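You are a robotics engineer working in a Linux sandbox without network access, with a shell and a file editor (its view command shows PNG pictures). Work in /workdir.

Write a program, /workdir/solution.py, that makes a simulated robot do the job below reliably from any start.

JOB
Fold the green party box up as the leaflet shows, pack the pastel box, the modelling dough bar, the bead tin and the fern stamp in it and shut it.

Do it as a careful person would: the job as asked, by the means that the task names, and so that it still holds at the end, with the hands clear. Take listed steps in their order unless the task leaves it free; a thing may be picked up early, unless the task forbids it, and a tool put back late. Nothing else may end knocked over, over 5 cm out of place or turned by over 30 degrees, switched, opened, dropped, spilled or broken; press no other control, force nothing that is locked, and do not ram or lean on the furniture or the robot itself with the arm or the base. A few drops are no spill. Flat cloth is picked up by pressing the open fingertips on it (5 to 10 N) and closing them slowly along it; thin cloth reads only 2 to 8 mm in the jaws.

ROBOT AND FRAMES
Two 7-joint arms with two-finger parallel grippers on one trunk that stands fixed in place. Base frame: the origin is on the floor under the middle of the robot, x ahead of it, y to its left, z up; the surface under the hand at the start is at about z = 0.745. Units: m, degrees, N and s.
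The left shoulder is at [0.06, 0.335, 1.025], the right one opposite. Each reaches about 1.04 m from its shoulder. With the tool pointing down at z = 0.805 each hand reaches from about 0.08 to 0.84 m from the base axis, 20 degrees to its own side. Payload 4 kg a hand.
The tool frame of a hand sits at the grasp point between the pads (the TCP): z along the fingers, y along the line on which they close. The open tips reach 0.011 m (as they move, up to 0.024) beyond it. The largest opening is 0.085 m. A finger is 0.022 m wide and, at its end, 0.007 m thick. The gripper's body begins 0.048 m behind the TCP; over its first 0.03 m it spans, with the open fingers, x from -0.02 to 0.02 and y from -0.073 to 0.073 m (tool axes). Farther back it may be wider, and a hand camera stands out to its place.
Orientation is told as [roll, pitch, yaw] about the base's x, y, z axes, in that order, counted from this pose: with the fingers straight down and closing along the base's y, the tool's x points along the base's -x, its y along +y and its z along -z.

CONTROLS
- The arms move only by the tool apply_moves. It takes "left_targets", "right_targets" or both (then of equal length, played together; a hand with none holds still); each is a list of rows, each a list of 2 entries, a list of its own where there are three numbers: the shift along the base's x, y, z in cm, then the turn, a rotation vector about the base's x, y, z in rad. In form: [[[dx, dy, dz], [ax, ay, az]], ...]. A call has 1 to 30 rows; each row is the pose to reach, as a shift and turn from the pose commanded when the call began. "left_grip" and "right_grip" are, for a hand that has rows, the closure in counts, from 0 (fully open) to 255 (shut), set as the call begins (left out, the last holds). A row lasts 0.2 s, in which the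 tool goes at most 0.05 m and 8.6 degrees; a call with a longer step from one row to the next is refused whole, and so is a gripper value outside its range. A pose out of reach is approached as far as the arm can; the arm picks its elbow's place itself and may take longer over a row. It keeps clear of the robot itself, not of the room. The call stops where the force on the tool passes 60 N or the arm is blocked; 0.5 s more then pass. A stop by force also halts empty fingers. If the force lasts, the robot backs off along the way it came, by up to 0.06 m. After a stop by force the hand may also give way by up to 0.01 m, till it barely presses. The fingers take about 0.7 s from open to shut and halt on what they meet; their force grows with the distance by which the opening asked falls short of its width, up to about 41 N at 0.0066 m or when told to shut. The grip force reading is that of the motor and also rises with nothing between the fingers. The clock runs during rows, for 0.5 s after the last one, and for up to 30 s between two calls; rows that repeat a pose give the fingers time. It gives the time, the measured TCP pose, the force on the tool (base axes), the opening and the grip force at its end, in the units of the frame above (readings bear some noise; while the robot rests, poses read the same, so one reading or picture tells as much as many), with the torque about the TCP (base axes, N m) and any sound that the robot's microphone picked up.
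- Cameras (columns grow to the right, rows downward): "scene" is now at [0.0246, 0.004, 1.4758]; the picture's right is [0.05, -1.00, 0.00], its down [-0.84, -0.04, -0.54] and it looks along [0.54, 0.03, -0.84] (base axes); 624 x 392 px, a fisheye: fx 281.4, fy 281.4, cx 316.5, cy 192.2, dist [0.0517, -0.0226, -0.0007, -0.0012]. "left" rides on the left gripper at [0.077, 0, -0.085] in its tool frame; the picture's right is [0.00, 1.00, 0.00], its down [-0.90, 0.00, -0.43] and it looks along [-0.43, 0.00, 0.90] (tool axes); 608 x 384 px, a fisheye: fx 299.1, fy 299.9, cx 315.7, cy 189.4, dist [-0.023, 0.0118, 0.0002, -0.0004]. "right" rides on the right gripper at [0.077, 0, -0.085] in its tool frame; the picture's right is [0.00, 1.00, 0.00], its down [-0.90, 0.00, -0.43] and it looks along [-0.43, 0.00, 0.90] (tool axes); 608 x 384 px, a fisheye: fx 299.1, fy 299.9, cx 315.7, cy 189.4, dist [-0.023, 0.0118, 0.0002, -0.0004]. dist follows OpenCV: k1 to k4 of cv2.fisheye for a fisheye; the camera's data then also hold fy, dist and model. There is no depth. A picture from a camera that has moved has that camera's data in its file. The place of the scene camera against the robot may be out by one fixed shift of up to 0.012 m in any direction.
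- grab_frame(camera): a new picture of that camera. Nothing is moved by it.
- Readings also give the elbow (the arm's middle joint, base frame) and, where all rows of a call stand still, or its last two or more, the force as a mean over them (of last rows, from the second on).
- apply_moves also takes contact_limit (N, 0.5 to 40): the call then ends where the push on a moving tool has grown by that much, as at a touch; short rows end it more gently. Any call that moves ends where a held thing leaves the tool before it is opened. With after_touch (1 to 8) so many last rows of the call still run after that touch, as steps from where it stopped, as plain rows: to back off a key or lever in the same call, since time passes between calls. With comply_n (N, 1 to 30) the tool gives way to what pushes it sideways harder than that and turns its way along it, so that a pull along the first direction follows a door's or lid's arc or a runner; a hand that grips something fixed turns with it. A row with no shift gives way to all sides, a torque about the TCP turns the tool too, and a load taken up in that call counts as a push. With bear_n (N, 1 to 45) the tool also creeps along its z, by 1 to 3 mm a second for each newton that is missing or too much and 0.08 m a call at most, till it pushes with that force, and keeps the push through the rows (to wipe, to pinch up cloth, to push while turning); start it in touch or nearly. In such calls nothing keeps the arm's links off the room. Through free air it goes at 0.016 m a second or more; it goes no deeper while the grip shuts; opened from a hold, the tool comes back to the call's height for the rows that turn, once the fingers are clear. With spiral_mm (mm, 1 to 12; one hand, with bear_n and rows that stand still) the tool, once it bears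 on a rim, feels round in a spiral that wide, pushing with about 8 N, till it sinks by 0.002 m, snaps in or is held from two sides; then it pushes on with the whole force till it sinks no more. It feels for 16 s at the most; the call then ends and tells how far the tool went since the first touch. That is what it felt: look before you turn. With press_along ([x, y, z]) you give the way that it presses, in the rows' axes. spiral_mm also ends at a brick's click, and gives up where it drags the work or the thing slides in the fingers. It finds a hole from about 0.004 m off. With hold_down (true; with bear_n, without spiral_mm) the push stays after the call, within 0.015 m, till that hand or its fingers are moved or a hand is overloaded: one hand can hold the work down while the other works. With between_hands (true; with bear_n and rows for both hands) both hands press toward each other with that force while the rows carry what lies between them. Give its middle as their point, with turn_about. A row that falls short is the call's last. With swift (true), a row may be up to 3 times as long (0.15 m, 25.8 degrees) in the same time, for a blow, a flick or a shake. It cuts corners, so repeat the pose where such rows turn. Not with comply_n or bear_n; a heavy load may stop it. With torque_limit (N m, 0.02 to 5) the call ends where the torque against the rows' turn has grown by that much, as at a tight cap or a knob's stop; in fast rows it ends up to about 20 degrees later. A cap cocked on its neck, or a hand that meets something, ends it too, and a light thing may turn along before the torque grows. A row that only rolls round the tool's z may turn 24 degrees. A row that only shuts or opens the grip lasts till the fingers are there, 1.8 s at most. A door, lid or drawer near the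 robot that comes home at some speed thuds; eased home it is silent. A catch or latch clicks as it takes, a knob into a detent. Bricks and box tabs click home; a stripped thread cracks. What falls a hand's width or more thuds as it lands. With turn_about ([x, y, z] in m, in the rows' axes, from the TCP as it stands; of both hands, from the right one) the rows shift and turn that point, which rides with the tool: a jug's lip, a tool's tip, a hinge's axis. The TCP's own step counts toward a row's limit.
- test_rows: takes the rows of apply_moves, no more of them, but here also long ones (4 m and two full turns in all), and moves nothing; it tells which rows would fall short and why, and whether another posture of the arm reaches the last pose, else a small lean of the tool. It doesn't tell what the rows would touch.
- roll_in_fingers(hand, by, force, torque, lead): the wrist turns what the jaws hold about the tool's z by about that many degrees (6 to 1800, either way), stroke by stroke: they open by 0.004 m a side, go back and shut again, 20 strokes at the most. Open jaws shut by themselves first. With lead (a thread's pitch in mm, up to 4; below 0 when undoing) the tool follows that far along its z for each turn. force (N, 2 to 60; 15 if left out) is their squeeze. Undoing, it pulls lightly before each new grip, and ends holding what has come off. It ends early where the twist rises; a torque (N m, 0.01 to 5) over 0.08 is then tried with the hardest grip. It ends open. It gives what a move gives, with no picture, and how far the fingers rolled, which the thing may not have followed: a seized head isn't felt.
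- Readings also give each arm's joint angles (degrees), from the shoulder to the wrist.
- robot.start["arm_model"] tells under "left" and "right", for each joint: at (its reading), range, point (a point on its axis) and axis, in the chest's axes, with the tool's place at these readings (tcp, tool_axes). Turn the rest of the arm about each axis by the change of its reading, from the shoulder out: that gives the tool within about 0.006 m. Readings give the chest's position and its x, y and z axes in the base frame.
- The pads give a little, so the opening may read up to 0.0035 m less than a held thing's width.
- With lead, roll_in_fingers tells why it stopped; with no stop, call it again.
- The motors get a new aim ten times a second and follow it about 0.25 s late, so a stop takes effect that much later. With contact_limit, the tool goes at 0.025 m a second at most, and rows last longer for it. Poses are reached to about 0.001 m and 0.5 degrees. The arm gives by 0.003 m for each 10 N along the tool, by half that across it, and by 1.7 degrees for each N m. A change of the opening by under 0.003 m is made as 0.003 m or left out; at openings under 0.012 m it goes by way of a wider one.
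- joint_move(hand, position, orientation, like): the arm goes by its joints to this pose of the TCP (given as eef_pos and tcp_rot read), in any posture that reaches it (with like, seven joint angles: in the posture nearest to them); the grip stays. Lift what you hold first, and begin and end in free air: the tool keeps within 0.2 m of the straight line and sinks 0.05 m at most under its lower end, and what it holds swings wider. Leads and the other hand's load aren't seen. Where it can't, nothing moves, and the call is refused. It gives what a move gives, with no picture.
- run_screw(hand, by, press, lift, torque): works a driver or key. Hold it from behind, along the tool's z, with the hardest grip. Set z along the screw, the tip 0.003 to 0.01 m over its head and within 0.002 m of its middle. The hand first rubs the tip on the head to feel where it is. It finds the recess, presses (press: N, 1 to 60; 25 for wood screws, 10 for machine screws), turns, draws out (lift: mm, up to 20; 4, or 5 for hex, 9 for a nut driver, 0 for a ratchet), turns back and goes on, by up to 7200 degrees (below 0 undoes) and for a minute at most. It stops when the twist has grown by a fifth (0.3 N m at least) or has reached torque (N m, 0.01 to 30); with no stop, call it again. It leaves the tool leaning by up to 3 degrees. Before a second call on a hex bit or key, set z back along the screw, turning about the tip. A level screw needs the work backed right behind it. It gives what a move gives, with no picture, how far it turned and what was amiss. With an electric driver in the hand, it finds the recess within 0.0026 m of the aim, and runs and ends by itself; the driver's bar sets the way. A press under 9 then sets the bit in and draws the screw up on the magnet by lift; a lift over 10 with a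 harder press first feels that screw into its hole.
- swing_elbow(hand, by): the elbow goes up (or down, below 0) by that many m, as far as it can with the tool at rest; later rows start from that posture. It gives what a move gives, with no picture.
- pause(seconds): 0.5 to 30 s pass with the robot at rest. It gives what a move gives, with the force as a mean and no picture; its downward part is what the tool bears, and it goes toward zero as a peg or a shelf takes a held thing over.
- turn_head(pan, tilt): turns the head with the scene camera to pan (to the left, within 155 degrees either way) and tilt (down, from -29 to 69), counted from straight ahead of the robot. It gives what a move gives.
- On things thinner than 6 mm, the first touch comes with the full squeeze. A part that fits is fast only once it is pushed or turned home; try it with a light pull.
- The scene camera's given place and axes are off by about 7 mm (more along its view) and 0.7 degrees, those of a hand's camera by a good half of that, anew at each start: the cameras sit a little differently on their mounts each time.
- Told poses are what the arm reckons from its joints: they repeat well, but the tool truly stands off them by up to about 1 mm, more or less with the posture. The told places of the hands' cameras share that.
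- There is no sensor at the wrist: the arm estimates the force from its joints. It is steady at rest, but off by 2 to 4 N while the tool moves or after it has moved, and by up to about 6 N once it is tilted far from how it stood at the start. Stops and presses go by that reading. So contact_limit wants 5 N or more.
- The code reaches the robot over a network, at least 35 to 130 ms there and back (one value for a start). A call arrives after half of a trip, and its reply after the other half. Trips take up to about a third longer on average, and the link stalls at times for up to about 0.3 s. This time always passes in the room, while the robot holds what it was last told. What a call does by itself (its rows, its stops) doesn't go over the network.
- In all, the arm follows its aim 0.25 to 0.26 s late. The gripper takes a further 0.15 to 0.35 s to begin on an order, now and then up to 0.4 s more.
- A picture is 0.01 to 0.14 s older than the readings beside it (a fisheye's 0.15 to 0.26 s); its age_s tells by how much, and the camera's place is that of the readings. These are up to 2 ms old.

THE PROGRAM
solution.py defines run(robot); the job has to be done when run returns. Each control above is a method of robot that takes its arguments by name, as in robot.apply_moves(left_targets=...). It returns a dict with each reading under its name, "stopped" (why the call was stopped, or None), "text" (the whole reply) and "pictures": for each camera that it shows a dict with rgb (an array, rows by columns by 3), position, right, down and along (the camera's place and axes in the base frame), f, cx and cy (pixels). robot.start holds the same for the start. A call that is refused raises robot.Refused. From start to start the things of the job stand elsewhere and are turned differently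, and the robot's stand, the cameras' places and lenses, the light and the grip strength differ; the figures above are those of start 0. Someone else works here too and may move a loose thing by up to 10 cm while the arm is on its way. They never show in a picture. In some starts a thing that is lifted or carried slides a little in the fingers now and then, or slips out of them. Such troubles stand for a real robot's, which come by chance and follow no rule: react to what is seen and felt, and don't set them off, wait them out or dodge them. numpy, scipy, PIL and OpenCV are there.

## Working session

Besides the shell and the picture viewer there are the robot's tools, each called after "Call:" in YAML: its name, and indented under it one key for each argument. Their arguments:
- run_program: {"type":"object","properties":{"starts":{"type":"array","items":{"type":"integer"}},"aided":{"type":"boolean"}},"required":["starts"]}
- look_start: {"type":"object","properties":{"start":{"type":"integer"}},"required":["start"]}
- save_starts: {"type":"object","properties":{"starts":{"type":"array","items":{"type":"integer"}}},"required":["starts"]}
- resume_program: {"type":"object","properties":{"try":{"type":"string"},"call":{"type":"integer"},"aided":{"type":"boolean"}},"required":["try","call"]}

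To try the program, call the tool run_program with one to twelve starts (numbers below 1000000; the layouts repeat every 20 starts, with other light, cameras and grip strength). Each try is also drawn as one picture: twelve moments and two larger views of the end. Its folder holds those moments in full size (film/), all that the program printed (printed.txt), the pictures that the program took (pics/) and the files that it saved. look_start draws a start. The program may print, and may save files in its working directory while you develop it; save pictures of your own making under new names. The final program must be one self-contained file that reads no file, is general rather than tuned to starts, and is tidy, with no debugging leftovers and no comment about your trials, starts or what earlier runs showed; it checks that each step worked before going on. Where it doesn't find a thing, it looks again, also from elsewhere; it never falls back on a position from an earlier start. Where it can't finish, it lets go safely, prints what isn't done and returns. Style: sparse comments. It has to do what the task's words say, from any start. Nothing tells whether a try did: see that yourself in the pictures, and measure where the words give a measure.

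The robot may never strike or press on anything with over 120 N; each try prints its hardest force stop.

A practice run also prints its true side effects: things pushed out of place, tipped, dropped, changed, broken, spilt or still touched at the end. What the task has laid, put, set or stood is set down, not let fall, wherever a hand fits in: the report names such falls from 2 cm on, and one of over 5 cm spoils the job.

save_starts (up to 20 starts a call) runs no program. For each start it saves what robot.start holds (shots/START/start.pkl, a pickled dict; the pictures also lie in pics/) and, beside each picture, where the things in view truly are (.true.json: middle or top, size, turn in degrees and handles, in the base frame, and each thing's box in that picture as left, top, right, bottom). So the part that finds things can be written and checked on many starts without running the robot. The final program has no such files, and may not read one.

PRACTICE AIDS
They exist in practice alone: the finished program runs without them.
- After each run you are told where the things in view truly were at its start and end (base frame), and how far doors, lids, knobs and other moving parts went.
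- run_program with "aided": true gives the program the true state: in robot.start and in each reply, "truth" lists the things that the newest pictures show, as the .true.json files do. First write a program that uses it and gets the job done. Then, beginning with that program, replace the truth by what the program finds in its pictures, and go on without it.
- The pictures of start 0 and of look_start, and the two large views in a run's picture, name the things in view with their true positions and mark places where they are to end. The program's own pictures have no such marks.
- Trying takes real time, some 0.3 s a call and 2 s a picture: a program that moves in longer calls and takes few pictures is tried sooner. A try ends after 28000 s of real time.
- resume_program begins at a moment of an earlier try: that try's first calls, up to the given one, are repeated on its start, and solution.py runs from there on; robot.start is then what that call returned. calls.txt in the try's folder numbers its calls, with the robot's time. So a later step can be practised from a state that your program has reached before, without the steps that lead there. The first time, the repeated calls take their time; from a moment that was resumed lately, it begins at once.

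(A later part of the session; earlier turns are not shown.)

```bash
cd /workdir && cat dev/p3_arms.py dev/p4_plan.py
```

```text
def posture(hand, pose, swivel):
    """Joint angles for a TCP pose with the elbow swung outward by `swivel`, and the wrist's distance."""
    (point, turn), k = pose, -SIDE[hand]
    upper, fore = 420.8, 314.4
    line = point - 309.5 * turn[:, 2] - [60, 335 * k, 1025 - TABLE]
    distance = np.linalg.norm(line)
    line, n = line / distance, np.clip(distance, upper - fore + 1, upper + fore - 0.1)
    out = np.cross([0, 0, k], line)
    out /= np.linalg.norm(out)
    elbow = np.cross(line, out) * k * cos(swivel) + out * sin(swivel)
    c = (upper ** 2 + n ** 2 - fore ** 2) / (2 * upper * n)
    y, z = np.cross(elbow, line), line * c + elbow * np.sqrt(1 - c * c)
    arm = np.column_stack([np.cross(y, z), y, z])
    bend = np.degrees(np.arccos((n ** 2 - upper ** 2 - fore ** 2) / (2 * upper * fore)))
    wrist = (arm @ rot([0, bend, 0])).T @ turn @ np.diag([-1, -1, 1])
    q1, q2, q3 = Rot.from_matrix(arm).as_euler('ZYZ', degrees=True)
    q5, q6, q7 = Rot.from_matrix(wrist).as_euler('ZYZ', degrees=True)
    return np.array([-k * q1, q2, k * q3, bend, k * q5, q6, k * q7]), distance


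def within_reach(hand, pose, limit=715):
    """The pose, with the wrist tipped toward the shoulder about the fingertips as far as the reach requires."""
    tip, turn = pose[0] + 24 * pose[1][:, 2], pose[1]
    for _ in range(30):
        if posture(hand, (tip - 24 * turn[:, 2], turn), 0)[1] < limit:
            break
        axis = np.cross(turn[:, 2], tip - [60, -335 * SIDE[hand], 1025 - TABLE])
        turn = rot(axis / np.linalg.norm(axis)) @ turn
    return tip - 24 * turn[:, 2], turn


class Arms:
    """Moves the hands to absolute poses (point, rotation)."""

    def __init__(self, robot):
        self.robot, self.reply = robot, robot.start
        self.aim = {hand: self.pose(hand) for hand in SIDE}

    def pose(self, hand):
        turn = Rot.from_euler('xyz', self.reply[hand + '_tcp_rot'], degrees=True).as_matrix()
        return np.array(self.reply[hand + '_eef_pos']) * 1000 - [0, 0, TABLE], turn @ DOWN

    def force(self, hand):
        return np.array(self.reply[hand + '_force'])

    def width(self, hand):
        return self.reply[hand + '_width'] * 1000

    def wait(self, seconds):
        self.reply = self.robot.pause(seconds=seconds)

    def rows(self, hand, way, step):
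        rows, (p0, r0) = [], self.aim[hand]
        for p1, r1 in way:
            turn = rotvec(r1 @ r0.T)
            n = int(np.ceil(max(1, np.linalg.norm(p1 - p0) / step, np.linalg.norm(turn) / 8)))
            rows += [(p0 + (p1 - p0) * i / n, rot(turn * i / n) @ r0) for i in range(1, n + 1)]
            p0, r0 = p1, r1
        return rows

    def go(self, hand, *way, step=40, width=None, **options):
        """Follows the poses at `step` mm a row. Returns whether the hand got to the last one."""
        rows = self.rows(hand, way, step)
        if width is not None:
            options[hand + '_grip'] = int(round(255 * (1 - width / 85)))
        while rows:
            now, rows = rows[:20], rows[20:]
            p0, r0 = self.aim[hand]
            targets = [[((p - p0) / 10).tolist(), np.radians(rotvec(r @ r0.T)).tolist()] for p, r in now]
            self.reply = self.robot.apply_moves(**{hand + '_targets': targets}, **options)
            stopped, (p, r) = self.reply['stopped'] or '', self.pose(hand)
            if 'left the tool' in stopped:
                self.aim[hand] = p, r
                passed = int(np.argmin([np.linalg.norm(q - p) for q, _ in now]))
                rows = self.rows(hand, now[passed:] + rows, step)
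                continue
            load = np.linalg.norm(self.force(hand))
            short = np.linalg.norm(p - now[-1][0]) > 5 + 0.9 * load
            if stopped or short or np.linalg.norm(rotvec(r @ now[-1][1].T)) > 3 + 0.1 * load:
                self.aim[hand] = p, r
                return False
            self.aim[hand] = now[-1]
        return True

    def move(self, hand, *way, **options):
        if not self.go(hand, *way, **options):
            raise Trouble(f'the {hand} hand was held up on its way')

    def feel(self, hand, pose, step=4):
        """Goes gently toward a pose till something is touched. Returns how far short of it the hand is."""
        self.go(hand, pose, step=step, contact_limit=8)
        return np.linalg.norm(self.pose(hand)[0] - pose[0])

    def grip(self, hand, width):
        self.go(hand, self.aim[hand], self.aim[hand], width=width)

    def raised(self, hand, by):
        return self.aim[hand][0] + [0, 0, by], self.aim[hand][1]

    def drawn_back(self, hand, by):
        return self.aim[hand][0] - by * self.aim[hand][1][:, 2], self.aim[hand][1]

    def let_up(self, hand, by):
        """Takes a pressing hand off the work, straight up."""
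        self.go(hand, self.raised(hand, 25), step=6)
        self.aim[hand] = self.pose(hand)
        self.move(hand, self.raised(hand, by))

    def jump(self, hand, pose, swivel=40):
        """Goes to a pose in free air by the joints, which also sets the elbow."""
        angles = Rot.from_matrix(pose[1] @ DOWN).as_euler('xyz', degrees=True)
        self.reply = self.robot.joint_move(hand=hand, position=((pose[0] + [0, 0, TABLE]) / 1000).tolist(),
                                           orientation=angles.tolist(), like=posture(hand, pose, swivel)[0].tolist())
        self.aim[hand] = self.pose(hand)
        self.move(hand, pose)

    def swing(self, hand, pose, swivel=40, **options):
        """Goes straight to a pose, rolling the way round that keeps the last joint off its stop."""
        (p0, r0), (p1, r1) = self.aim[hand], pose
        axis = np.cross(r0[:, 2], r1[:, 2])
        tilt = axis / (np.linalg.norm(axis) + 1e-9) * np.degrees(np.arccos(np.clip(r0[:, 2] @ r1[:, 2], -1, 1)))
        roll = rotvec((rot(tilt) @ r0).T @ r1)[2]
        for roll in (roll, roll - np.copysign(360, roll)):
            n = int(np.ceil(max(1, np.linalg.norm(p1 - p0) / 40, (abs(roll) + np.linalg.norm(tilt)) / 8)))
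            way = [(p0 + (p1 - p0) * t, rot(tilt * t) @ r0 @ rot([0, 0, roll * t])) for t in np.arange(1, n + 1) / n]
            last = [self.reply[hand + '_joint angles'][6]] + [posture(hand, p, swivel)[0][6] for p in way]
            if np.abs(np.diff(last)).max() < 180:
                break
        self.move(hand, *way, step=41, **options)

    def set_elbow(self, hand, swivel=40):
        wanted = posture(hand, self.aim[hand], swivel)[0]
        if np.abs(wanted - self.reply[hand + '_joint angles']).max() > 30:
            self.jump(hand, self.aim[hand], swivel)

    def park(self, hand):
        self.go(hand, within_reach(hand, self.raised(hand, max(0, 280 - self.aim[hand][0][2]))))
        self.jump(hand, WORLD.pose((290, -SIDE[hand] * 620, 300), tool(-SIDE[hand] * 20)))


def spread_out(points, places):
    """Points of the box frame in the world, for each of many places (x, y, yaw)."""
    points, places = np.asarray(points, float), np.asarray(places, float)[..., None, :]
    c, s = cos(places[..., 2]), sin(places[..., 2])
    return np.stack([places[..., 0] + c * points[:, 0] - s * points[:, 1],
                     places[..., 1] + s * points[:, 0] + c * points[:, 1], 0 * c + points[:, 2]], -1)


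def reach_margin(reaches, places):
    """How far the arms stay from full stretch and from their tightest bend for (hand, fingertip, turn)."""
    wrists = spread_out([np.array(tip) - 333 * turn[:, 2] for _, tip, turn in reaches], places)
    shoulders = [(60, -335 * SIDE[hand], 1025 - TABLE) for hand, _, _ in reaches]
    distance = np.linalg.norm(wrists - shoulders, axis=-1)
    return np.minimum(728 - distance, distance - 248).min(-1)


class Stage:
    """What a part of the job needs around the box: free table, table underneath, and the arms' reach."""

    def __init__(self, ideal, free, supported, reaches):
        self.ideal, self.free, self.supported, self.reaches = np.array(ideal), free, supported, reaches

    def cost(self, places, edge, room):
        margins = (room_at(room, spread_out(self.free, places)).min(-1),
                   spread_out(self.supported, places)[..., 0].min(-1) - edge,
                   reach_margin(self.reaches, places))
        astray = np.linalg.norm((places - self.ideal) * [1, 1, 3], axis=-1)
        return sum(np.maximum(20 - margin, 0) ** 2 for margin in margins) + 2 * astray

    def best_place(self, edge, room):
        places = np.mgrid[330:580:8, 100:400:8, -115:-50:5].reshape(3, -1).T.astype(float)
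        return places[self.cost(places, edge, room).argmin()]


BLANK = np.array([(u, v, 0) for u, v in
                  [corner for panel in PANELS.values() for corner in panel[3]]
                  + [(u, 292) for u in (-30, 0, 30)] + [(k * 224, v) for k in (-1, 1) for v in (-30, 0, 30)]])
TRAY = np.array([(k * 100, v, 0) for k in (-1, 1) for v in (-63, -30, 0, 30, 63)])

FOLDING = Stage(
    (450, 200, -87), np.vstack([BLANK, [(55, 312, 0), (245, 0, 0), (-245, 0, 0)]]),
    [(28, -128, 0), (72, -128, 0), (-232, -12, 0), (232, -12, 0)],
    [('left', (55, 295, 50), tool(BACK, 0, -8)), ('left', (55, 70, 205), tool(BACK, 0, 30)),
     ('left', (-95, 20, 15), tool(FRONT, -10, -26)), ('left', (-38, 0, 0), tool(FRONT, -10, -10)),
     ('right', (30, -15, 165), tool(180, 0, -6)), ('right', (94, 0, 90), tool(FRONT))])
PACKING = Stage(
    (430, 170, -90), np.vstack([TRAY, [(170, 63, 0), (150, 0, 0)]]), TRAY,
    [('right', (-42, -34, 85), tool(FRONT)), ('right', (10, 20, 230), tool(180)),
     ('left', (-35, -62, 30), tool(0, -22))])


def plan_slide(start, goal, outline, grasp, edge, room):
    """Places along a way from start to goal that passes the other things, with `grasp` on the table and in reach."""
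    shifts = np.mgrid[-100:101:20, -100:101:20, -0.5:0.6:0.25].reshape(3, -1).T * [1, 1, goal[2] - start[2]]
    via = (start + goal) / 2 + shifts
    t = np.linspace(0, 1, 9)[1:, None, None]
    ways = np.concatenate([start + (via - start) * t, via + (goal - via) * t])
    margins = (room_at(room, spread_out(outline, ways)).min(-1),
               spread_out([grasp[1], (0, 0, 0)], ways)[..., 0].min(-1) - edge - 35,
               reach_margin([grasp], ways))
    costs = sum((np.maximum(20 - margin, 0) ** 2).mean(0) for margin in margins) + 0.2 * np.linalg.norm(shifts, axis=1)
    return costs.min(), ways[:, costs.argmin()]
```

```bash
cd /workdir && cat dev/p5_base.py dev/p6_fold.py
```

```text
FACE = (-11, 0, 24)  # the tip of the shut fingers' side that is turned away from the camera
FINGERTIPS = np.array([(i * x, j * y, z) for x, y, z in ((11, 6.5, 0), (8, 13, -7), (11, 6.5, -34), (8, 13, -34))
                       for i in (-1, 1) for j in (-1, 1)])


def touching(point, normal, turn, corners=FINGERTIPS):
    """Where the fingertips go so that they just touch the plane through `point` from the side of `normal`."""
    return np.array(point, float) - np.array(normal) * (corners @ turn.T @ normal).min()


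def facing(hand, lean, lean_v=0):
    """The hand leaning out to its own side, with the camera toward the box."""
    return tool(180 if hand == 'right' else 0, SIDE[hand] * lean, lean_v)


class Bench:
    """Keeps track of the box, and holds and shifts it."""

    def __init__(self, robot):
        self.robot, self.arms, self.state = robot, Arms(robot), new_state()
        self.edge = self.room = None

    @property
    def box(self):
        return Frame(self.state['x'], self.state['y'], self.state['yaw'])

    def place(self):
        return np.array([self.state[key] for key in POSE])

    def look(self, *cameras):
        self.arms.wait(0.5)
        return [View(camera, self.robot.grab_frame(camera=camera)['pictures'][camera]) for camera in cameras]

    def locate(self, *hands):
        """Refits the box's pose and creases to fresh pictures, searching the table if it has been moved."""
        views = self.look('scene', *hands)
        free = {**POSE, **{name: 4 if self.state[name] else 0.01 for name in PANELS if name != 'base'}}
        state, share, _ = fit(views, self.state, free)
        if share < 0.7:
            found = search(views[0], self.state, self.state['yaw'] + np.arange(-60, 61, 4))[1]
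            again = fit(views, fit(views[:1], {**self.state, **found}, POSE)[0], free)
            if again[1] > share:
                state, share, _ = again
        if share < 0.4:
            raise Trouble('the box does not look as it should')
        self.state = {key: 0.0 if key in free and not self.state[key] else value for key, value in state.items()}
        return views

    def viewpoint(self, hand, point, turn):
        self.arms.jump(hand, within_reach(hand, self.box.pose(point, turn)))
        return self.look(hand)

    def find_blank(self):
        for hand in SIDE:
            self.arms.park(hand)
        for pan, tilt in ((6, 58), (20, 52), (-10, 52)):
            self.robot.turn_head(pan=pan, tilt=tilt)
            scene = self.look('scene')
            match, found = search(scene[0], self.state, range(-180, 180, 4))
            if match > 0.6:
                self.state = fit(scene, {**self.state, **found}, POSE)[0]
                return scene
        raise Trouble('the box was not found')

    def calibrate(self, hand, stations):
        """Works out how the hand's camera and the scene camera sit, from views of the flat blank."""
        for _ in range(3):
            scene = self.look('scene')
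            views = [view for point, turn in stations for view in self.viewpoint(hand, point, turn)]
            state = fit(views, self.state, POSE, (25, 15, 10, 6))[0]
            state, share, _ = fit(views, state, {**POSE, **mounting(hand)})
            shift = scene[0].axes @ [state['x'] - self.state['x'], state['y'] - self.state['y'], 0]
            state.update({('scene', 3 + i): state['scene', 3 + i] + shift[i] for i in range(3)})
            state, scene_share, _ = fit(scene, state, mounting('scene'))
            self.arms.park(hand)
            if min(share, scene_share) > 0.85:
                self.state = state
                return
            self.find_blank()
        raise Trouble('the cameras do not agree on where the box lies')

    def calibrate_left(self):
        x, y, _ = self.box.world((0, 55, 0))
        local, yaw = self.box.local, self.state['yaw']
        self.calibrate('left', [(local((x + 60 * cos(a), y + 60 * sin(a), z)), tool(a - yaw))
                                for a, z in ((90, 270), (0, 200), (-100, 240))])

    def calibrate_right(self):
        self.calibrate('right', [((110, 50, 190), tool(0, 5)), ((40, -10, 160), tool(FRONT, 15)),
                                 ((60, 40, 220), tool(180, 22))])

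    def aside(self, hand, turn, swivel=40, height=150):
        """Takes the hand to its own side of the box, and turns it there."""
        arms, point = self.arms, (SIDE[hand] * 205, -40, height)
        arms.move(hand, self.box.pose(point, self.box.axes.T @ arms.aim[hand][1]))
        arms.swing(hand, self.box.pose(point, turn), swivel)
        arms.set_elbow(hand, swivel)

    def press(self, hand, point, turn, load, width=85, high=100):
        """Bears on the box with the fingertips till it pushes back with `load` (box frame)."""
        arms, box, part = self.arms, self.box, (0, 0, tip_length(width))
        point, load = np.array(point, float), np.array(load, float)
        arms.move(hand, box.pose((*point[:2], high), turn, part), box.pose(point + [0, 0, 14], turn, part), width=width)
        free = arms.force(hand)
        for i in range(5):
            arms.go(hand, box.pose(point, turn, part), step=4)
            missing = load - (arms.force(hand) - free) @ box.axes
            if missing[2] < 4 and np.linalg.norm(missing[:2]) < 3:
                return
            point -= missing / [2.2, 2.2, 3.2] * (1 if i else np.array([0, 0, 0.6]))
        if missing[2] > load[2] / 2:
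            raise Trouble(f'the {hand} hand found nothing to bear on')

    def carry_along(self, way):
        """Drags the box through these places with the left hand."""
        point, turn = self.arms.aim['left']
        point, turn = self.box.local(point), self.box.axes.T @ turn
        self.arms.go('left', *(Frame(*place).pose(point, turn, (0, 0, 0)) for place in way), step=12)
        self.state.update(zip(POSE, way[-1]))

    def better_place(self, stage, scene):
        """A place for the box that suits the stage, or None if it is as good where it is."""
        self.edge, self.room = survey_table(scene, self.state)
        goal = stage.best_place(self.edge, self.room)
        now, best = stage.cost(np.array([self.place(), goal]), self.edge, self.room)
        goal[2] = self.state['yaw'] + wrap(goal[2] - self.state['yaw'])
        return goal if now > 1.15 * best + 50 else None

    def lay_blank_ready(self):
        for _ in range(4):
            goal = self.better_place(FOLDING, self.locate()[0])
            if goal is None:
                return
            grasps = [('left', (k * 128, 0, 0), tool(0)) for k in (-1, 1)]
            (_, way), (_, point, turn) = min(
                ((plan_slide(self.place(), goal, BLANK, grasp, self.edge, self.room), grasp) for grasp in grasps),
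                key=lambda plan: plan[0][0])
            self.arms.jump('left', within_reach('left', self.box.pose(np.add(point, (0, 0, 150)), turn)))
            self.locate('left')
            self.press('left', point, turn, (0, 0, 28), high=60)
            self.carry_along(way)
            self.arms.let_up('left', 40)
            self.arms.park('left')


PRISING = (0, 2, 4, 7, 10, 14, 18, 22)


class Folding(Bench):
    """Turns the blank into the open tray."""

    def pad(self, camera, hinge, out, lean=6):
        """Poses (distance from the hinge, height) for the pad of the half-open hand that faces the hinge."""
        hinge, out, box = np.array(hinge, float), np.array(out, float), self.box
        turn = tool(camera, *(out * lean))
        part = (0, np.sign(turn[:2, 1] @ out) * 21, tip_length(42))
        return lambda r, z: box.pose((*(hinge + out * r), z), turn, part)

    def bite(self, hand, pad, length, push):
        """Pushes a pad on the cut edge of a flat panel. Returns poses by angle that lift it by friction."""
        arms, origin = self.arms, pad(0, 0)[0]
        out = pad(1, 0)[0] - origin
        arms.move(hand, pad(length + 7, 50), pad(length + 7, 10), width=42)
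        arms.go(hand, pad(length + 7, -1), step=4)
        floor, free = (arms.pose(hand)[0] - origin)[2], arms.force(hand)
        arms.go(hand, pad(length + 7, floor - 1.2))
        r = length - push / 1.8 - 1
        for _ in range(3):
            arms.go(hand, pad(r, floor - 1.2), step=2.5)
            depth, missing = length - r, push - (arms.force(hand) - free) @ out
            if missing < 1.5:
                break
            r -= min(missing / 1.6, 5)
        edge = (arms.pose(hand)[0] - origin) @ out
        depth += edge - length
        return lambda t: pad((edge - depth) * cos(t), floor - 0.5 + (edge - depth / 2) * sin(t))

    def crease_back(self):
        """Breaks the back wall's crease first, as the lid's would give way before it."""
        arms, turn = self.arms, tool(BACK, 0, 12)
        arms.jump('left', self.box.pose((-30, 90, 170), turn))
        arms.jump('right', self.box.pose((30, -125, 130), tool(180)))
        for push in (10, 14, 18):
            self.locate()
            self.press('left', (-30, 90, 0), turn, (0, 3, 35))
            self.locate('right')
            pad = self.pad(180, (30, 61.5), (0, -1))
            arc = self.bite('right', pad, 181, push)
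            arms.go('right', *map(arc, (0, 1, 2, 3.5, 5, 7, 9, 12, 15, 18, 22, *range(26, 67, 5))), step=16)
            arms.wait(2)
            arms.go('right', *map(arc, range(60, 14, -5)), pad(195, 45), pad(200, 130), step=20)
            arms.let_up('left', 60)
            self.press('left', (-15, 14, 0), tool(BACK, 0, 8), (0, 6, 42), high=70)
            self.state['back'] = np.mean(scan(self.look('scene', 'left'), self.state, 'back', range(0, 41, 2)))
            if self.state['back'] > 10:
                return
            self.state['back'] = 0
            arms.let_up('left', 110)
        raise Trouble('the back wall could not be creased')

    def raise_front(self):
        arms, hand = self.arms, 'right'
        for push in (19, 22, 25):
            self.locate(hand)
            pad = self.pad(180, (25, -61.5), (0, -1), lean=8)
            arc = self.bite(hand, pad, 58, push)
            arms.go(hand, *map(arc, (*PRISING, 27, 32, 38, 44, 50, 56)), step=12)
            arms.go(hand, *map(arc, (48, 40, 32)), pad(68, 25), pad(75, 70), step=12)
            self.state['front'] = np.mean(scan(self.look('scene', hand), self.state, 'front', range(0, 51, 2)))
            if self.state['front'] > 12:
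                break
        else:
            raise Trouble('the front wall could not be lifted')
        self.locate(hand)
        box, turn = self.box, tool(FRONT, 15, -20)
        at = lambda v, z: box.pose((72, v, z), turn, FACE)
        arc = lambda t, r: at(-61.5 - r * cos(t) - HALF * sin(t), r * sin(t) + HALF)
        arms.move(hand, at(-135, 70), width=0)
        arms.move(hand, at(-127, 9), step=20)
        arms.move(hand, at(-114, 9), at(-108, 13), at(-101, 22), *(arc(t, 46) for t in (50, 60, 75, 90)),
                  *(arc(t, 47) for t in (100, 112, 123, 135)), step=6)
        # Folded card springs back, so each crease is bent well past square and held there.
        arms.go(hand, *(arc(t, 49) for t in (140, 145, 151, 156)), step=4)
        arms.wait(12)
        arms.move(hand, *(arc(t, 46) for t in (140, 120, 105, 90, 75)), at(-100, 50), at(-110, 130), step=10)
        self.state.update({'front': 91, 'left front ear': -20, 'right front ear': -20})

    def hold_side_panel(self, hand):
        k = SIDE[hand]
        turn = tool(90 - k * 60, k * 10)
        self.aside(hand, turn)
        self.press(hand, (k * 190, 0, 0), turn, (0, 0, 38), high=130)

    def raise_back(self):
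        arms, hand, length = self.arms, 'left', 230.3
        self.hold_side_panel('right')
        arms.let_up(hand, 130)
        self.locate('right')
        box, start = self.box, self.state['back']
        at = lambda v, z, lean=0, part=FACE: within_reach(hand, box.pose((55, v, z), tool(BACK, 0, lean), part), 722)
        arc = lambda t, r, lean: at(61.5 + r * cos(t) + HALF * sin(t), r * sin(t) + HALF, lean)
        edge = lambda t: at(61.5 + (length - np.interp(t - start, [5, 20], [3, 1])) * cos(t), length * sin(t),
                            max(0, t - 45) * 0.7, (-11, 0, 24 - min(length * sin(t), 25)))
        behind, z = 67.5 + length * cos(start - 6), length * sin(start)
        arms.move(hand, at(120, 170), at(behind, z + 45), at(behind, max(1, z - 35)), width=0)
        arms.move(hand, *map(edge, np.linspace(start - 3, 88, 18)), *(arc(t, 202, 32) for t in range(88, 124, 5)),
                  step=18)
        # Only a fingertip that stands steeply on the card slides over the creases without catching.
        arms.move(hand, arc(123, 100, 35), step=18)
        arms.move(hand, arc(123, 44, 35), arc(128, 47, 15), arc(135, 48, 5), step=8)
        arms.go(hand, *(arc(t, 50, 5) for t in (140, 145, 151, 156)), step=4)
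        arms.wait(12)
        arms.move(hand, *(arc(t, 48, max(5, 120 - t)) for t in range(145, 84, -10)), at(125, 110, 20), step=12)
        arms.move(hand, box.pose((-60, 150, 130), tool(BACK, 0, 10)), box.pose((-205, 130, 150), tool(BACK)))
        self.state.update({'back': 90, 'lid': 1, 'left back ear': -25, 'right back ear': -25})

    def fold_ear(self, hand, end, furthest):
        """Sweeps an ear inward with the shut fingers; `end` is 1 at the back and -1 at the front."""
        k, box = SIDE[hand], self.box

        def at(t, r=48, up=0):
            if end > 0:
                camera, lean_u, lean_v = (np.interp(t, [-40, 0, 55, 90, 120, 165], values) for values in (
                    [15, 15, 10, 10, 10, 10], [36, 36, 36, 30, 20, 12], [0, 0, -5, -11, -17, -26]))
            else:
                camera, lean_u = 10, np.interp(t, [-40, 60], [0, 8])
                lean_v = np.interp(t, [-40, 0, 60, 130, 165], [2, -3, -6, -6, -1])
            turn, normal = tool(FRONT - k * camera, k * lean_u, lean_v), np.array([k * sin(t), end * cos(t), 0])
            point = np.array([k * (95 + r * cos(t)), end * (61.5 - r * sin(t)), 14.5 - 1.5 * end + up])
            return box.pose(touching(point + normal * HALF, normal, turn), turn)

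        way = [(0, 105, 90), (0, 105, 3), (-22, 95), (-38, 62), (-38,)] if end > 0 else [(-45, 50, 90), (-45, 50)]
        self.arms.move(hand, *(at(*stop) for stop in way), width=0, step=30)
        self.arms.move(hand, *map(at, range(-30, 131, 10)), step=10)
        self.arms.go(hand, *map(at, np.linspace(140, furthest, 4)), step=6)
        self.arms.move(hand, *map(at, np.linspace(furthest, 75, 7)), at(68, 62, 5), at(68, 75, 80), step=15)
        self.state[f"{hand} {'back' if end > 0 else 'front'} ear"] = 85

    def fold_ears(self, hand):
        self.aside(hand, tool(FRONT - SIDE[hand] * 15, SIDE[hand] * 15))
        self.locate(hand)
        self.fold_ear(hand, 1, 166)
        self.fold_ear(hand, -1, 162)

    def square_walls(self):
        """Folding the ears spreads the front and back walls a little; this pushes them upright again."""
        arms, hand, box = self.arms, 'right', self.box
        front = lambda v, z: box.pose((70, v, z), tool(FRONT, 5))
        back = lambda u, v: box.pose((u, v, 135), tool(FRONT - 20, 33))
        arms.move(hand, front(-102, 100), front(-102, 42), step=30)
        arms.move(hand, front(-72.5, 42), step=5)
        arms.move(hand, front(-95, 45), front(-95, 100), back(170, 0), back(170, 125), back(125, 125), step=30)
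        arms.move(hand, back(125, 70), step=10)
        arms.move(hand, back(125, 100), back(175, 100), back(190, 0), step=30)

    def hold_base(self, hand):
        k = SIDE[hand]
        turn = tool(FRONT, k * 10, -10)
        self.aside(hand, turn)
        self.press(hand, (k * 38, 0, 0), turn, (0, 0, 30), width=0)

    def roll_side(self, hand):
        """Raises a side wall and rolls its top and inner wall over the ears, down into the slots."""
        arms, k = self.arms, SIDE[hand]
        self.aside(hand, tool(FRONT, k * 6))
        arms.move(hand, self.box.pose((k * 200, 0, 120), tool(FRONT, k * 6)), width=42)
        for push in (10, 13, 16):
            self.locate(hand)
            pad = self.pad(FRONT, (k * 161, 0), (k, 0))
            arc = self.bite(hand, pad, 60, push)
            arms.go(hand, *map(arc, (*PRISING, 27, 32, 38, 45, 52)), step=12)
            arms.go(hand, *map(arc, (46, 40, 34, 28)), pad(68, 27), pad(68, 6), step=15)
            if np.mean(scan(self.look(hand), self.state, hand + ' inner', range(0, 51, 2))) > 10:
                break
            arms.move(hand, pad(68, 120))
        else:
            raise Trouble(f'the {hand} side could not be lifted')
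        radius = lambda t: np.interp(t, [3, 24], [117, 112])
        arc = lambda t: pad(radius(t) * cos(t) + HALF * sin(t) - 62.7, radius(t) * sin(t))
        arms.go(hand, *map(arc, range(3, 86, 4)), step=12)
        arms.go(hand, *map(arc, range(78, 40, -6)), step=15)
        box = self.box

        def finger(u, z, lean, width, which):
            turn = tool(FRONT, k * lean)
            return box.pose((k * u, 0, z), turn, (0, np.sign(turn[0, 1]) * k * which * width / 2, tip_length(width)))

        inner = lambda u, z, lean=35: finger(u, z, lean, 25, -1)
        arms.move(hand, finger(190, 125, 6, 42, 1), inner(215, 120, 10), step=20)
        arms.move(hand, inner(222, 110, 20), inner(222, 60, 25), width=25, step=20)
        arms.go(hand, inner(200, 60, 30), inner(170, 78), inner(140, 88), inner(117, 85), inner(102, 82), step=8)
        for u, z in ((92, 79), (84, 73), (80, 65), (79, 58)):
            arms.go(hand, inner(u, z), step=8)
        for z, width, lean in ((40, 25, 30), (35, 30, 20), (27, 34, 10), (20, 34, 3), (20, 26, 1), (20, 19, 0),
                               (20, 13, 0)):
            arms.go(hand, finger(100.3, z, lean, width, 1), width=width, step=4)
        arms.grip(hand, 0)
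        arms.grip(hand, 30)
        arms.move(hand, arms.raised(hand, 70), step=15)
        self.state.update({f'{hand} {part}': 90 for part in ('wall', 'top', 'inner', 'front ear', 'back ear')})

        top = lambda z: box.pose((k * 94, 0, z), tool(FRONT))
        arms.move(hand, top(85), width=0)
        arms.move(hand, top(67))
        free = arms.force(hand)[2]
        for z in range(60, 46, -2):
            arms.go(hand, top(z), step=3)
            if arms.force(hand)[2] - free > 17:
                break
        arms.let_up(hand, 20)

    def fold_tray(self):
        self.crease_back()
        self.raise_front()
        self.raise_back()
        self.fold_ears('left')
        self.hold_side_panel('left')
        self.arms.let_up('right', 110)
        self.fold_ears('right')
        self.square_walls()
        for hand in SIDE:
            self.hold_base(OTHER[hand])
            if hand == 'left':
                self.arms.let_up(hand, 110)
            self.roll_side(hand)
            self.arms.let_up(OTHER[hand], 90)
            self.aside(OTHER[hand], tool(FRONT))
```

```bash
cd /workdir && cat dev/p7_pack.py dev/p8_close.py dev/p9_run.py dev/shim.py
```

```text
BOARD, FLOOR = 9, 3
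TILT = 10  # keeps the outer knuckle above the side wall


def grasp_pose(item, frame, foot, tilt=0):
    """The hand on an item whose foot is at that height, tipped about the item's lower edge toward -u * tilt."""
    width = item.size[item.grip]
    edge = np.array([-np.sign(tilt) * width / 2, 0, 0])
    tipped = rot([0, -tilt, 0])
    point = edge + tipped @ ([0, 0, 3 + 11 * sin(item.lean)] - edge) + [0, 0, foot]
    return frame.pose(point, tipped @ tool(FRONT, 0, -item.lean), (0, 0, tip_length(width)))


class Packing(Folding):
    """Puts the favours in the tray."""

    def front_wall(self, hand, z, slide=0):
        return self.box.pose((SIDE[hand] * (20.6 + 0.4 * z), -62.3, z - slide), facing(hand, 22))

    def pinch_front(self, hand):
        arms = self.arms
        arms.move(hand, self.front_wall(hand, 110), self.front_wall(hand, 70), width=24, step=30)
        arms.feel(hand, self.front_wall(hand, 36))
        arms.grip(hand, 0)
        if not 1.5 < arms.width(hand) < 8:
            raise Trouble('the front wall could not be gripped')

    def release_front(self, hand):
        self.arms.go(hand, self.front_wall(hand, 36), step=3)
        self.arms.grip(hand, 24)
        self.arms.move(hand, self.front_wall(hand, 130), step=25)

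    def set_tray_ready(self):
        for hand in SIDE:
            self.arms.park(hand)
        for _ in range(2):
            goal = self.better_place(PACKING, self.locate()[0])
            if goal is None:
                return
            grasp = 'left', (-35, -62, 36), facing('left', 22)
            way = plan_slide(self.place(), goal, TRAY, grasp, self.edge, self.room)[1]
            self.arms.jump('left', self.box.pose((-130, -90, 200), facing('left', 22)))
            self.locate('left')
            self.pinch_front('left')
            self.carry_along(way)
            self.release_front('left')
            self.arms.park('left')

    def spot_item(self, item):
        """Where an item lies, as seen from the head or else from high over the table."""
        near, span = (self.edge + 240, -110), (240, 360)
        score, place = find_item(self.look('scene')[0], self.state, item, near, span, BOARD)
        for y in (-250, -80):
            if score < 0.5:
                self.arms.jump('right', within_reach('right', WORLD.pose((near[0], y, 330), tool(90))))
                score, place = find_item(self.look('right')[0], self.state, item, near, span, BOARD)
        if score < 0.4:
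            raise Trouble(f'the {item.name} was not found')
        return place

    def grasp_frame(self, item, place):
        """Of the two ways round to take an item, the one that suits the arm, and the elbow's swivel for it."""
        def cost(frame, swivel):
            angles, distance = posture('right', grasp_pose(item, frame, 50), swivel)
            camera = self.box.local(frame.world((0, -90, 0)))
            near_lid = np.hypot(max(camera[0] - 136, 0), camera[1] - 62)
            margins = 150 - abs(angles[6]), 135 - angles[3], 700 - distance, near_lid - 40
            return sum(min(margin, 0) ** 2 for margin in margins) + abs(wrap(frame.yaw - self.box.yaw)) / 4 + abs(swivel - 40)

        frames = [Frame(*place[:2], place[2] + 90 * item.grip + half) for half in (0, 180)]
        return min(((frame, swivel) for frame in frames for swivel in (10, 25, 40, 60)), key=lambda way: cost(*way))

    def pick(self, item, place):
        """Returns whether the right hand has lifted the item, which was last seen at `place`."""
        arms, hand, width = self.arms, 'right', item.size[item.grip]
        for _ in range(4):
            frame, swivel = self.grasp_frame(item, place)
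            hover = within_reach(hand, grasp_pose(item._replace(lean=0), frame, 120))
            arms.swing(hand, hover, swivel, width=min(width + 20, 83))
            arms.set_elbow(hand, swivel)
            score, seen = find_item(self.look(hand)[0], self.state, item, place[:2], (130, 130), BOARD)
            if score < 0.5:
                return False
            seen[2] = place[2] + wrap(seen[2] - place[2], 180)
            shift, place = seen - place, seen
            if np.linalg.norm(shift) < 20:
                break
        frame = Frame(*place[:2], frame.yaw + shift[2])
        arms.move(hand, grasp_pose(item, frame, 34))
        arms.feel(hand, grasp_pose(item, frame, -14), step=3)
        retracted = tip_length(width) - tip_length(arms.width(hand))
        surface = arms.pose(hand)[0][2] - grasp_pose(item, frame, 0)[0][2] + 3 + retracted
        if surface < BOARD + 8:
            arms.go(hand, grasp_pose(item, frame, surface), step=5)
            arms.grip(hand, width - 8)
        arms.move(hand, within_reach(hand, arms.raised(hand, 55)), step=20)
        return self.holds(item)

    def holds(self, item):
        return abs(self.arms.width('right') - item.size[item.grip] + 1.5) < 4.5

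    def to_gate(self, turn, height):
        """Takes the right hand round the raised lid to a point beside the tray."""
        arms, box = self.arms, self.box
        point, now = arms.aim['right']
        u, v, z = box.local(point + 24 * now[:, 2])
        if u < 250 and v > 30:
            arms.move('right', box.pose((250, v, z), box.axes.T @ now))
        arms.swing('right', box.pose((250, -20, height), turn))
        arms.set_elbow('right')

    def put_in(self, item):
        arms, hand, (u, v) = self.arms, 'right', item.spot
        at = lambda u, v: Frame(*self.box.world((u, v, 0))[:2], self.box.yaw)
        over = at(0.7 * u, v - 78 * sin(item.lean))
        arms.move(hand, grasp_pose(item, over, 78))
        view = self.locate(hand)[1]
        if not self.holds(item):
            return
        score, seen = find_item(view, self.state, item, over.origin[:2], (15, 15), 78)
        if score > 0.5:
            v -= np.clip(over.local((*seen[:2], 0))[1], -10, 10)
        point, turn = grasp_pose(item, at(u, v), FLOOR - 1, np.sign(u) * TILT)
        arms.move(hand, (point - 72 * turn[:, 2], turn))
        if arms.feel(hand, (point, turn)) > 24 and self.holds(item):
            raise Trouble(f'there is no room for the {item.name}')
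        arms.grip(hand, item.size[item.grip] + 8)
        arms.move(hand, arms.drawn_back(hand, 20), step=6)
        arms.move(hand, arms.drawn_back(hand, 70))

    def lies_inside(self, item):
        box = self.box
        self.arms.move('right', box.pose((0, -15, 150), tool(FRONT)), width=85)
        score, place = find_item(self.look('right')[0], self.state, item, box.origin[:2], (90, 90), FLOOR)
        self.to_gate(tool(FRONT - 30), 140)
        u, v, _ = box.local((*place[:2], 0))
        return score > 0.4 and abs(u) < 80 and abs(v) < 52

    def pack_item(self, item, place):
        for _ in range(5):
            if self.pick(item, place):
                self.to_gate(tool(FRONT, 0, -item.lean), 84)
                if self.holds(item):
                    self.put_in(item)
                    if self.lies_inside(item):
                        return
            self.arms.park('right')
            place = self.spot_item(item)
            self.arms.jump('right', self.box.pose((250, -20, 200), tool(FRONT - 30)))
        raise Trouble(f'the {item.name} could not be packed')

    def pack(self):
        self.set_tray_ready()
        places = [self.spot_item(item) for item in ITEMS]
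        self.arms.jump('right', self.box.pose((250, -20, 200), tool(FRONT - 30)))
        for item, place in zip(ITEMS, places):
            self.pack_item(item, place)


def on_lid(lid, flap, along_flap, along_lid=120, out=0):
    """(v, z) of a point on the lid or its flap; `lid` is the lid's angle above shut."""
    slope = lid - flap
    return np.array([62.5 - along_lid * cos(lid) - along_flap * cos(slope) + out * sin(slope),
                     60.5 + along_lid * sin(lid) + along_flap * sin(slope) + out * cos(slope)])


class Closing(Packing):
    """Folds the lid's wings and flap and tucks the lid in."""

    def fold_wing(self, hand):
        """Sweeps the wing round with the front finger and pinches it flat on the lid."""
        arms, box, k, turn, width = self.arms, self.box, SIDE[hand], facing(hand, 55), 60
        front = -np.sign(turn[1, 1])
        corners = np.array([(i * x, front * y, z) for x, y, z in ((11, 0, 0), (11, 6.5, 0), (8, 13, -7))
                            for i in (-1, 1)])

        def at(t, shift=(0, 0, 0)):
            r, z = np.interp(t, [60, 120], [37, 36]), np.interp(t, [50, 110], [106.5, 119.5])
            normal = np.array([k * sin(t), cos(t), 0])
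            point = touching(np.array([k * (87.3 + r * cos(t)), 63 - r * sin(t), z]) + normal * HALF,
                             normal, turn, corners)
            return box.pose(point + shift, turn, (0, front * width / 2, tip_length(width)))

        arms.move(hand, at(-12, (k * 60, -60, 40)), at(-12, (k * 55, 0, 30)), at(-12), width=width, step=30)
        arms.move(hand, *map(at, range(0, 121, 10)), box.pose((k * 53, 61.5, 120), turn), step=9)
        arms.grip(hand, 30)
        arms.grip(hand, 0)
        if not 4 < arms.width(hand) < 16:
            raise Trouble(f'the {hand} wing could not be folded')
        self.state[hand + ' wing'] = 100

    def release_wing(self, hand):
        k, turn = SIDE[hand], facing(hand, 55)
        self.arms.grip(hand, 64)
        self.arms.move(hand, self.box.pose((k * 110, 61.5, 120), turn), self.box.pose((k * 160, 50, 150), turn), step=12)

    def fold_flap(self):
        arms, hand, box = self.arms, 'right', self.box

        def at(t, shift=(0, 0, 0)):
            turn, normal = facing(hand, 35, np.interp(t, [0, 50], [8, 0])), np.array([0, cos(t), sin(t)])
            return box.pose(touching((-10, *on_lid(90.5, t, 42, out=HALF)), normal, turn) + shift, turn)

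        arms.move(hand, box.pose((60, -20, 270), facing(hand, 35, 8)), at(-12, (30, 0, 45)), at(-12), width=0, step=30)
        arms.move(hand, *map(at, range(0, 111, 10)), step=10)
        arms.move(hand, *map(at, np.linspace(110, 45, 6)), at(45, (0, 0, 30)), step=15)
        self.state['flap'] = 50

    def tuck_lid(self):
        """Lowers the lid with the back finger while the front one keeps the flap bent and guides it in."""
        arms, hand, box = self.arms, 'right', self.box

        def cradle(lid, flap, up=0):
            point = on_lid(lid, flap, 34, out=HALF)
            depth = 2.5 - (point - on_lid(lid, 0, 0)) @ [sin(lid), cos(lid)]
            lean = max(0, np.degrees(np.arcsin(depth / 45)) - lid)
            turn = rot([lean, 0, 0]) @ facing(hand, np.interp(lid, [25, 70], [10, 25]))
            return box.pose((10, point[0], point[1] + up), turn, (-11, -np.sign(turn[1, 1]) * 22.5, tip_length(45)))

        def on_top(lid, r, lean):
            turn = rot([lean, 0, 0]) @ facing(hand, 10)
            return box.pose((10, *on_lid(lid, 0, 0, r, HALF)), turn, (-11, np.sign(turn[1, 1]) * 31, tip_length(62)))

        arms.move(hand, cradle(90, 50, 40), cradle(90, 50, 5), width=45, step=20)
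        arms.move(hand, *(cradle(*angles) for angles in (
            (90, 56), (80, 62), (70, 66), (60, 68), (50, 65), (42, 75), (36, 90), (32, 102), (29, 112), (24, 113),
            (20, 112))), step=7)
        arms.go(hand, on_top(19, 80, 30), on_top(19, 80, 30), width=62)
        arms.go(hand, *(on_top(lid, 84, 15) for lid in (14, 8, 3, 0, -2, -4)), step=3)
        arms.move(hand, on_top(15, 84, 15), step=5)
        arms.move(hand, arms.raised(hand, 100))
        self.state.update({'lid': 90, 'flap': 90, 'left wing': 90, 'right wing': 90})

    def close(self):
        arms = self.arms
        self.aside('right', facing('right', 50), 10, 170)
        arms.jump('left', self.box.pose((-130, -90, 200), facing('left', 22)))
        for hand in ('right', 'left'):
            holder = OTHER[hand]
            self.locate(holder)
            self.pinch_front(holder)
            arms.go(holder, self.front_wall(holder, 36, 8), step=3)
            self.fold_wing(hand)
            if hand == 'right':
                arms.wait(2)
                self.release_wing(hand)
            self.release_front(holder)
            if hand == 'right':
                self.aside(holder, facing(holder, 50), 40, 170)
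                arms.move(hand, self.box.pose((130, -90, 180), facing(hand, 22)))
        self.fold_flap()
        self.release_wing('left')
        self.aside('left', tool(180, -20), 20)
        self.locate()
        self.press('left', (-99, -8, 59), tool(180, -28), (-6, 0, 27), width=70, high=115)
        self.locate('right')
        self.tuck_lid()
        arms.let_up('left', 100)
        for hand in SIDE:
            arms.park(hand)
        self.locate()


class Job(Closing):
    def work(self):
        self.find_blank()
        self.calibrate_left()
        self.lay_blank_ready()
        self.calibrate_right()
        self.fold_tray()
        self.pack()
        self.close()


def run(robot):
    Job(robot).work()


import inspect, builtins, pickle, traceback
np.set_printoptions(precision=1, suppress=True, linewidth=220)
_LOG=open('log.txt','w')
def log(*a): _LOG.write(' '.join(str(x) for x in a)+'\n'); _LOG.flush()
_SHORT={'front wall':'F','back wall':'B','lid':'L','tuck flap':'T'}
for s_,c_ in(('left','l'),('right','r')):
    for n_,k_ in(('front ear','fe'),('back ear','be'),('outer wall','o'),('wall top','t'),('inner wall','i'),('lid wing','w')): _SHORT[s_+' '+n_]=c_+k_
class _Rob:
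    def __init__(s,r): s._r=r; s.start=r.start; s.Refused=r.Refused; s.n=0; s.T=r.start.get('truth',[]); s.A={}; s.shown={}; s.tp=None
    def __getattr__(s,k):
        f=getattr(s._r,k)
        def g(**kw):
            r=f(**kw); s.n+=1
            if 'left the tool' in (r.get('stopped') or ''): log(s.n,'  STOP',r['stopped'][:150],'w',r['left_width'],r['right_width'],r['right_eef_pos'])
            if r.get('truth'): s.T=r['truth']; s.digest()
            return r
        return g
    def digest(s):
        s.A.update({_SHORT[t['name'][16:]]:t['now'] for t in s.T if 'now' in t and t['name'][16:] in _SHORT})
        b=[t for t in s.T if t['name']=='green party box']
        if b:
            t=b[0]; yaw=t['yaw']; ax=[np.degrees(np.arctan2(p['axis'][1],p['axis'][0])) for p in s.T if p['name'].endswith(('front wall','back wall','outer wall'))]
            yaw+=np.mean([(a-yaw+45)%90-45 for a in ax]+[0]); s.tp=(t['centre'][0]*1000,t['centre'][1]*1000,yaw,t['tilt'])
    def changes(s):
        d={k:round(v) for k,v in s.A.items() if abs(v-s.shown.get(k,0))>2}; s.shown.update({k:s.A[k] for k in d})
        return ' '.join(f'{k}={v}' for k,v in sorted(d.items()))
_R=None; _J=None
def _where():
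    return '>'.join(f.function for f in inspect.stack()[2:][::-1] if f.function not in('run','_run','work','<module>','main','move','go','_go','attempt','<lambda>','swing','let_up','raised','fold_tray','DEV','STEP','pack','close','feel','calibrate_left','calibrate_right') and f.filename==_where.__code__.co_filename)
def _off():
    if _R.tp is None or _J is None or not hasattr(_J,'box'): return ''
    d=_J.box.local([*_R.tp[:2],0]); return f'd({d[0]:.0f},{d[1]:.0f},{wrap(_R.tp[2]-_J.box.yaw):.1f})'+(f' TILT{_R.tp[3]}' if _R.tp[3] else '')
def _swivel(a,h):
    p,R=a.pose(h); k=-SIDE[h]; sh=np.array([60,335*k,280]); d=p-309.5*R[:,2]-sh; n=np.linalg.norm(d); d/=n
    out=np.cross([0,0,k],d); out/=np.linalg.norm(out); up=np.cross(d,out)*k; e=np.array(a.reply[h+'_elbow'])*1000-[0,0,TABLE]-sh
    return np.degrees(np.arctan2(e@out,e@up)),n
_go0=Arms.go; _POSES=[]
def _go(s,h,*way,**kw):
    ok=_go0(s,h,*way,**kw); p,R=s.pose(h); F=_J.box if _J is not None and hasattr(_J,'box') else WORLD; w=s.width(h)
    ex=['touch' if 'changed by as much' in l else l[:150] for l in s.reply['text'].split('\n') if l and not l.startswith(('left','right','chest','head','clock'))]
    q=s.reply[h+'_joint angles']; sw,n=_swivel(s,h); t=F.local(p+R[:,2]*tip_length(w)); f=s.force(h)@F.axes
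    warn=abs(q[6])>165 or q[3]>140 or n>722 or abs(q[5])>110 or abs(q[5])<15 or (not ok and 'touch' not in ex)
    _POSES.append((_where(),h,[(F.local(a),F.axes.T@b) for a,b in way],kw.get('width')))
    log(_R.n,_where(),h[0].upper(),'(%.0f %.0f %.0f) F(%.0f %.0f %.0f) w%.0f'%(*t,*f,w),_off(),_R.changes(),('sw%.0f n%.0f q%s'%(sw,n,[round(x) for x in q])) if warn or sw<0 else '','' if ok or 'touch' in ex else '!!FAIL',*ex)
    return ok
Arms.go=_go
_run=run
def run(robot):
    global _R
    _R=_Rob(robot); _R.digest()
    try: (DEV if 'DEV' in globals() else _run)(_R)
    except Exception: log(traceback.format_exc()[-250:]); builtins.print("FAILED",traceback.format_exc()[-100:])
    finally: pickle.dump(_POSES,open('poses.pkl','wb'))
_init0=Bench.__init__
def _init(s,r):
    global _J
    _init0(s,r); _J=s
Bench.__init__=_init
_fit0=fit; _last=[None]
def fit(views,state,free,*a):
    r=_fit0(views,state,free,*a); _last[0]=r
    if any(isinstance(k,tuple) for k in free): log('  cal',[v.camera for v in views],'%.2f'%r[1],np.array([r[0][k] for k in free]),_R.tp)
    return r
_loc0=Bench.locate
def _locate(s,*h):
    try: return _loc0(s,*h)
    finally:
        r=_last[0]; _STATES[_R.n]=dict(s.state); pickle.dump(_STATES,open('states.pkl','wb'))
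        log(_R.n,'LOCATE',*h,'%.2f'%r[1],s.place(),_off(),'sd',np.array([r[2][k] for k in POSE]),' '.join(f"{''.join(w[0] for w in k.split()) if ' ' in k else k}={s.state[k]:.0f}" for k in PANELS if s.state[k] and abs(s.state[k]-90)>4),'|',_R.changes())
_STATES={}
Bench.locate=_locate
_scan0=scan
def scan(v,st,name,ang):
    r=_scan0(v,st,name,ang); log('  scan',name,r,_R.changes()); return r
_bp0=Bench.better_place
def _bp(s,stage,scene):
    g=_bp0(s,stage,scene); p=s.place() if g is None else g
    log('  plan',s.place(),'->',g,'edge',s.edge,'margins',np.array([room_at(s.room,spread_out(stage.free,p)).min(),spread_out(stage.supported,p)[...,0].min()-s.edge,reach_margin(stage.reaches,p)])); return g
Bench.better_place=_bp
_fi0=find_item
def find_item(view,state,item,near,span,foot):
    sc,p=_fi0(view,state,item,near,span,foot); t=[t for t in _R.T if t['name']==item.name]; x=''
    if t:
        t=t[0]; c=np.array(t['centre'])*1000-[0,0,TABLE]; x='true box'+str(_J.box.local(c))+' tilt%s err(%.0f %.0f %.0f)'%(t['tilt'],*((p[:2]-c[:2])@_J.box.axes[:2,:2]),wrap(p[2]-t['yaw'],180))
    log(_R.n,' ITEM',item.name.split()[-2],view.camera,'%.2f'%sc,p,x); return sc,p
```

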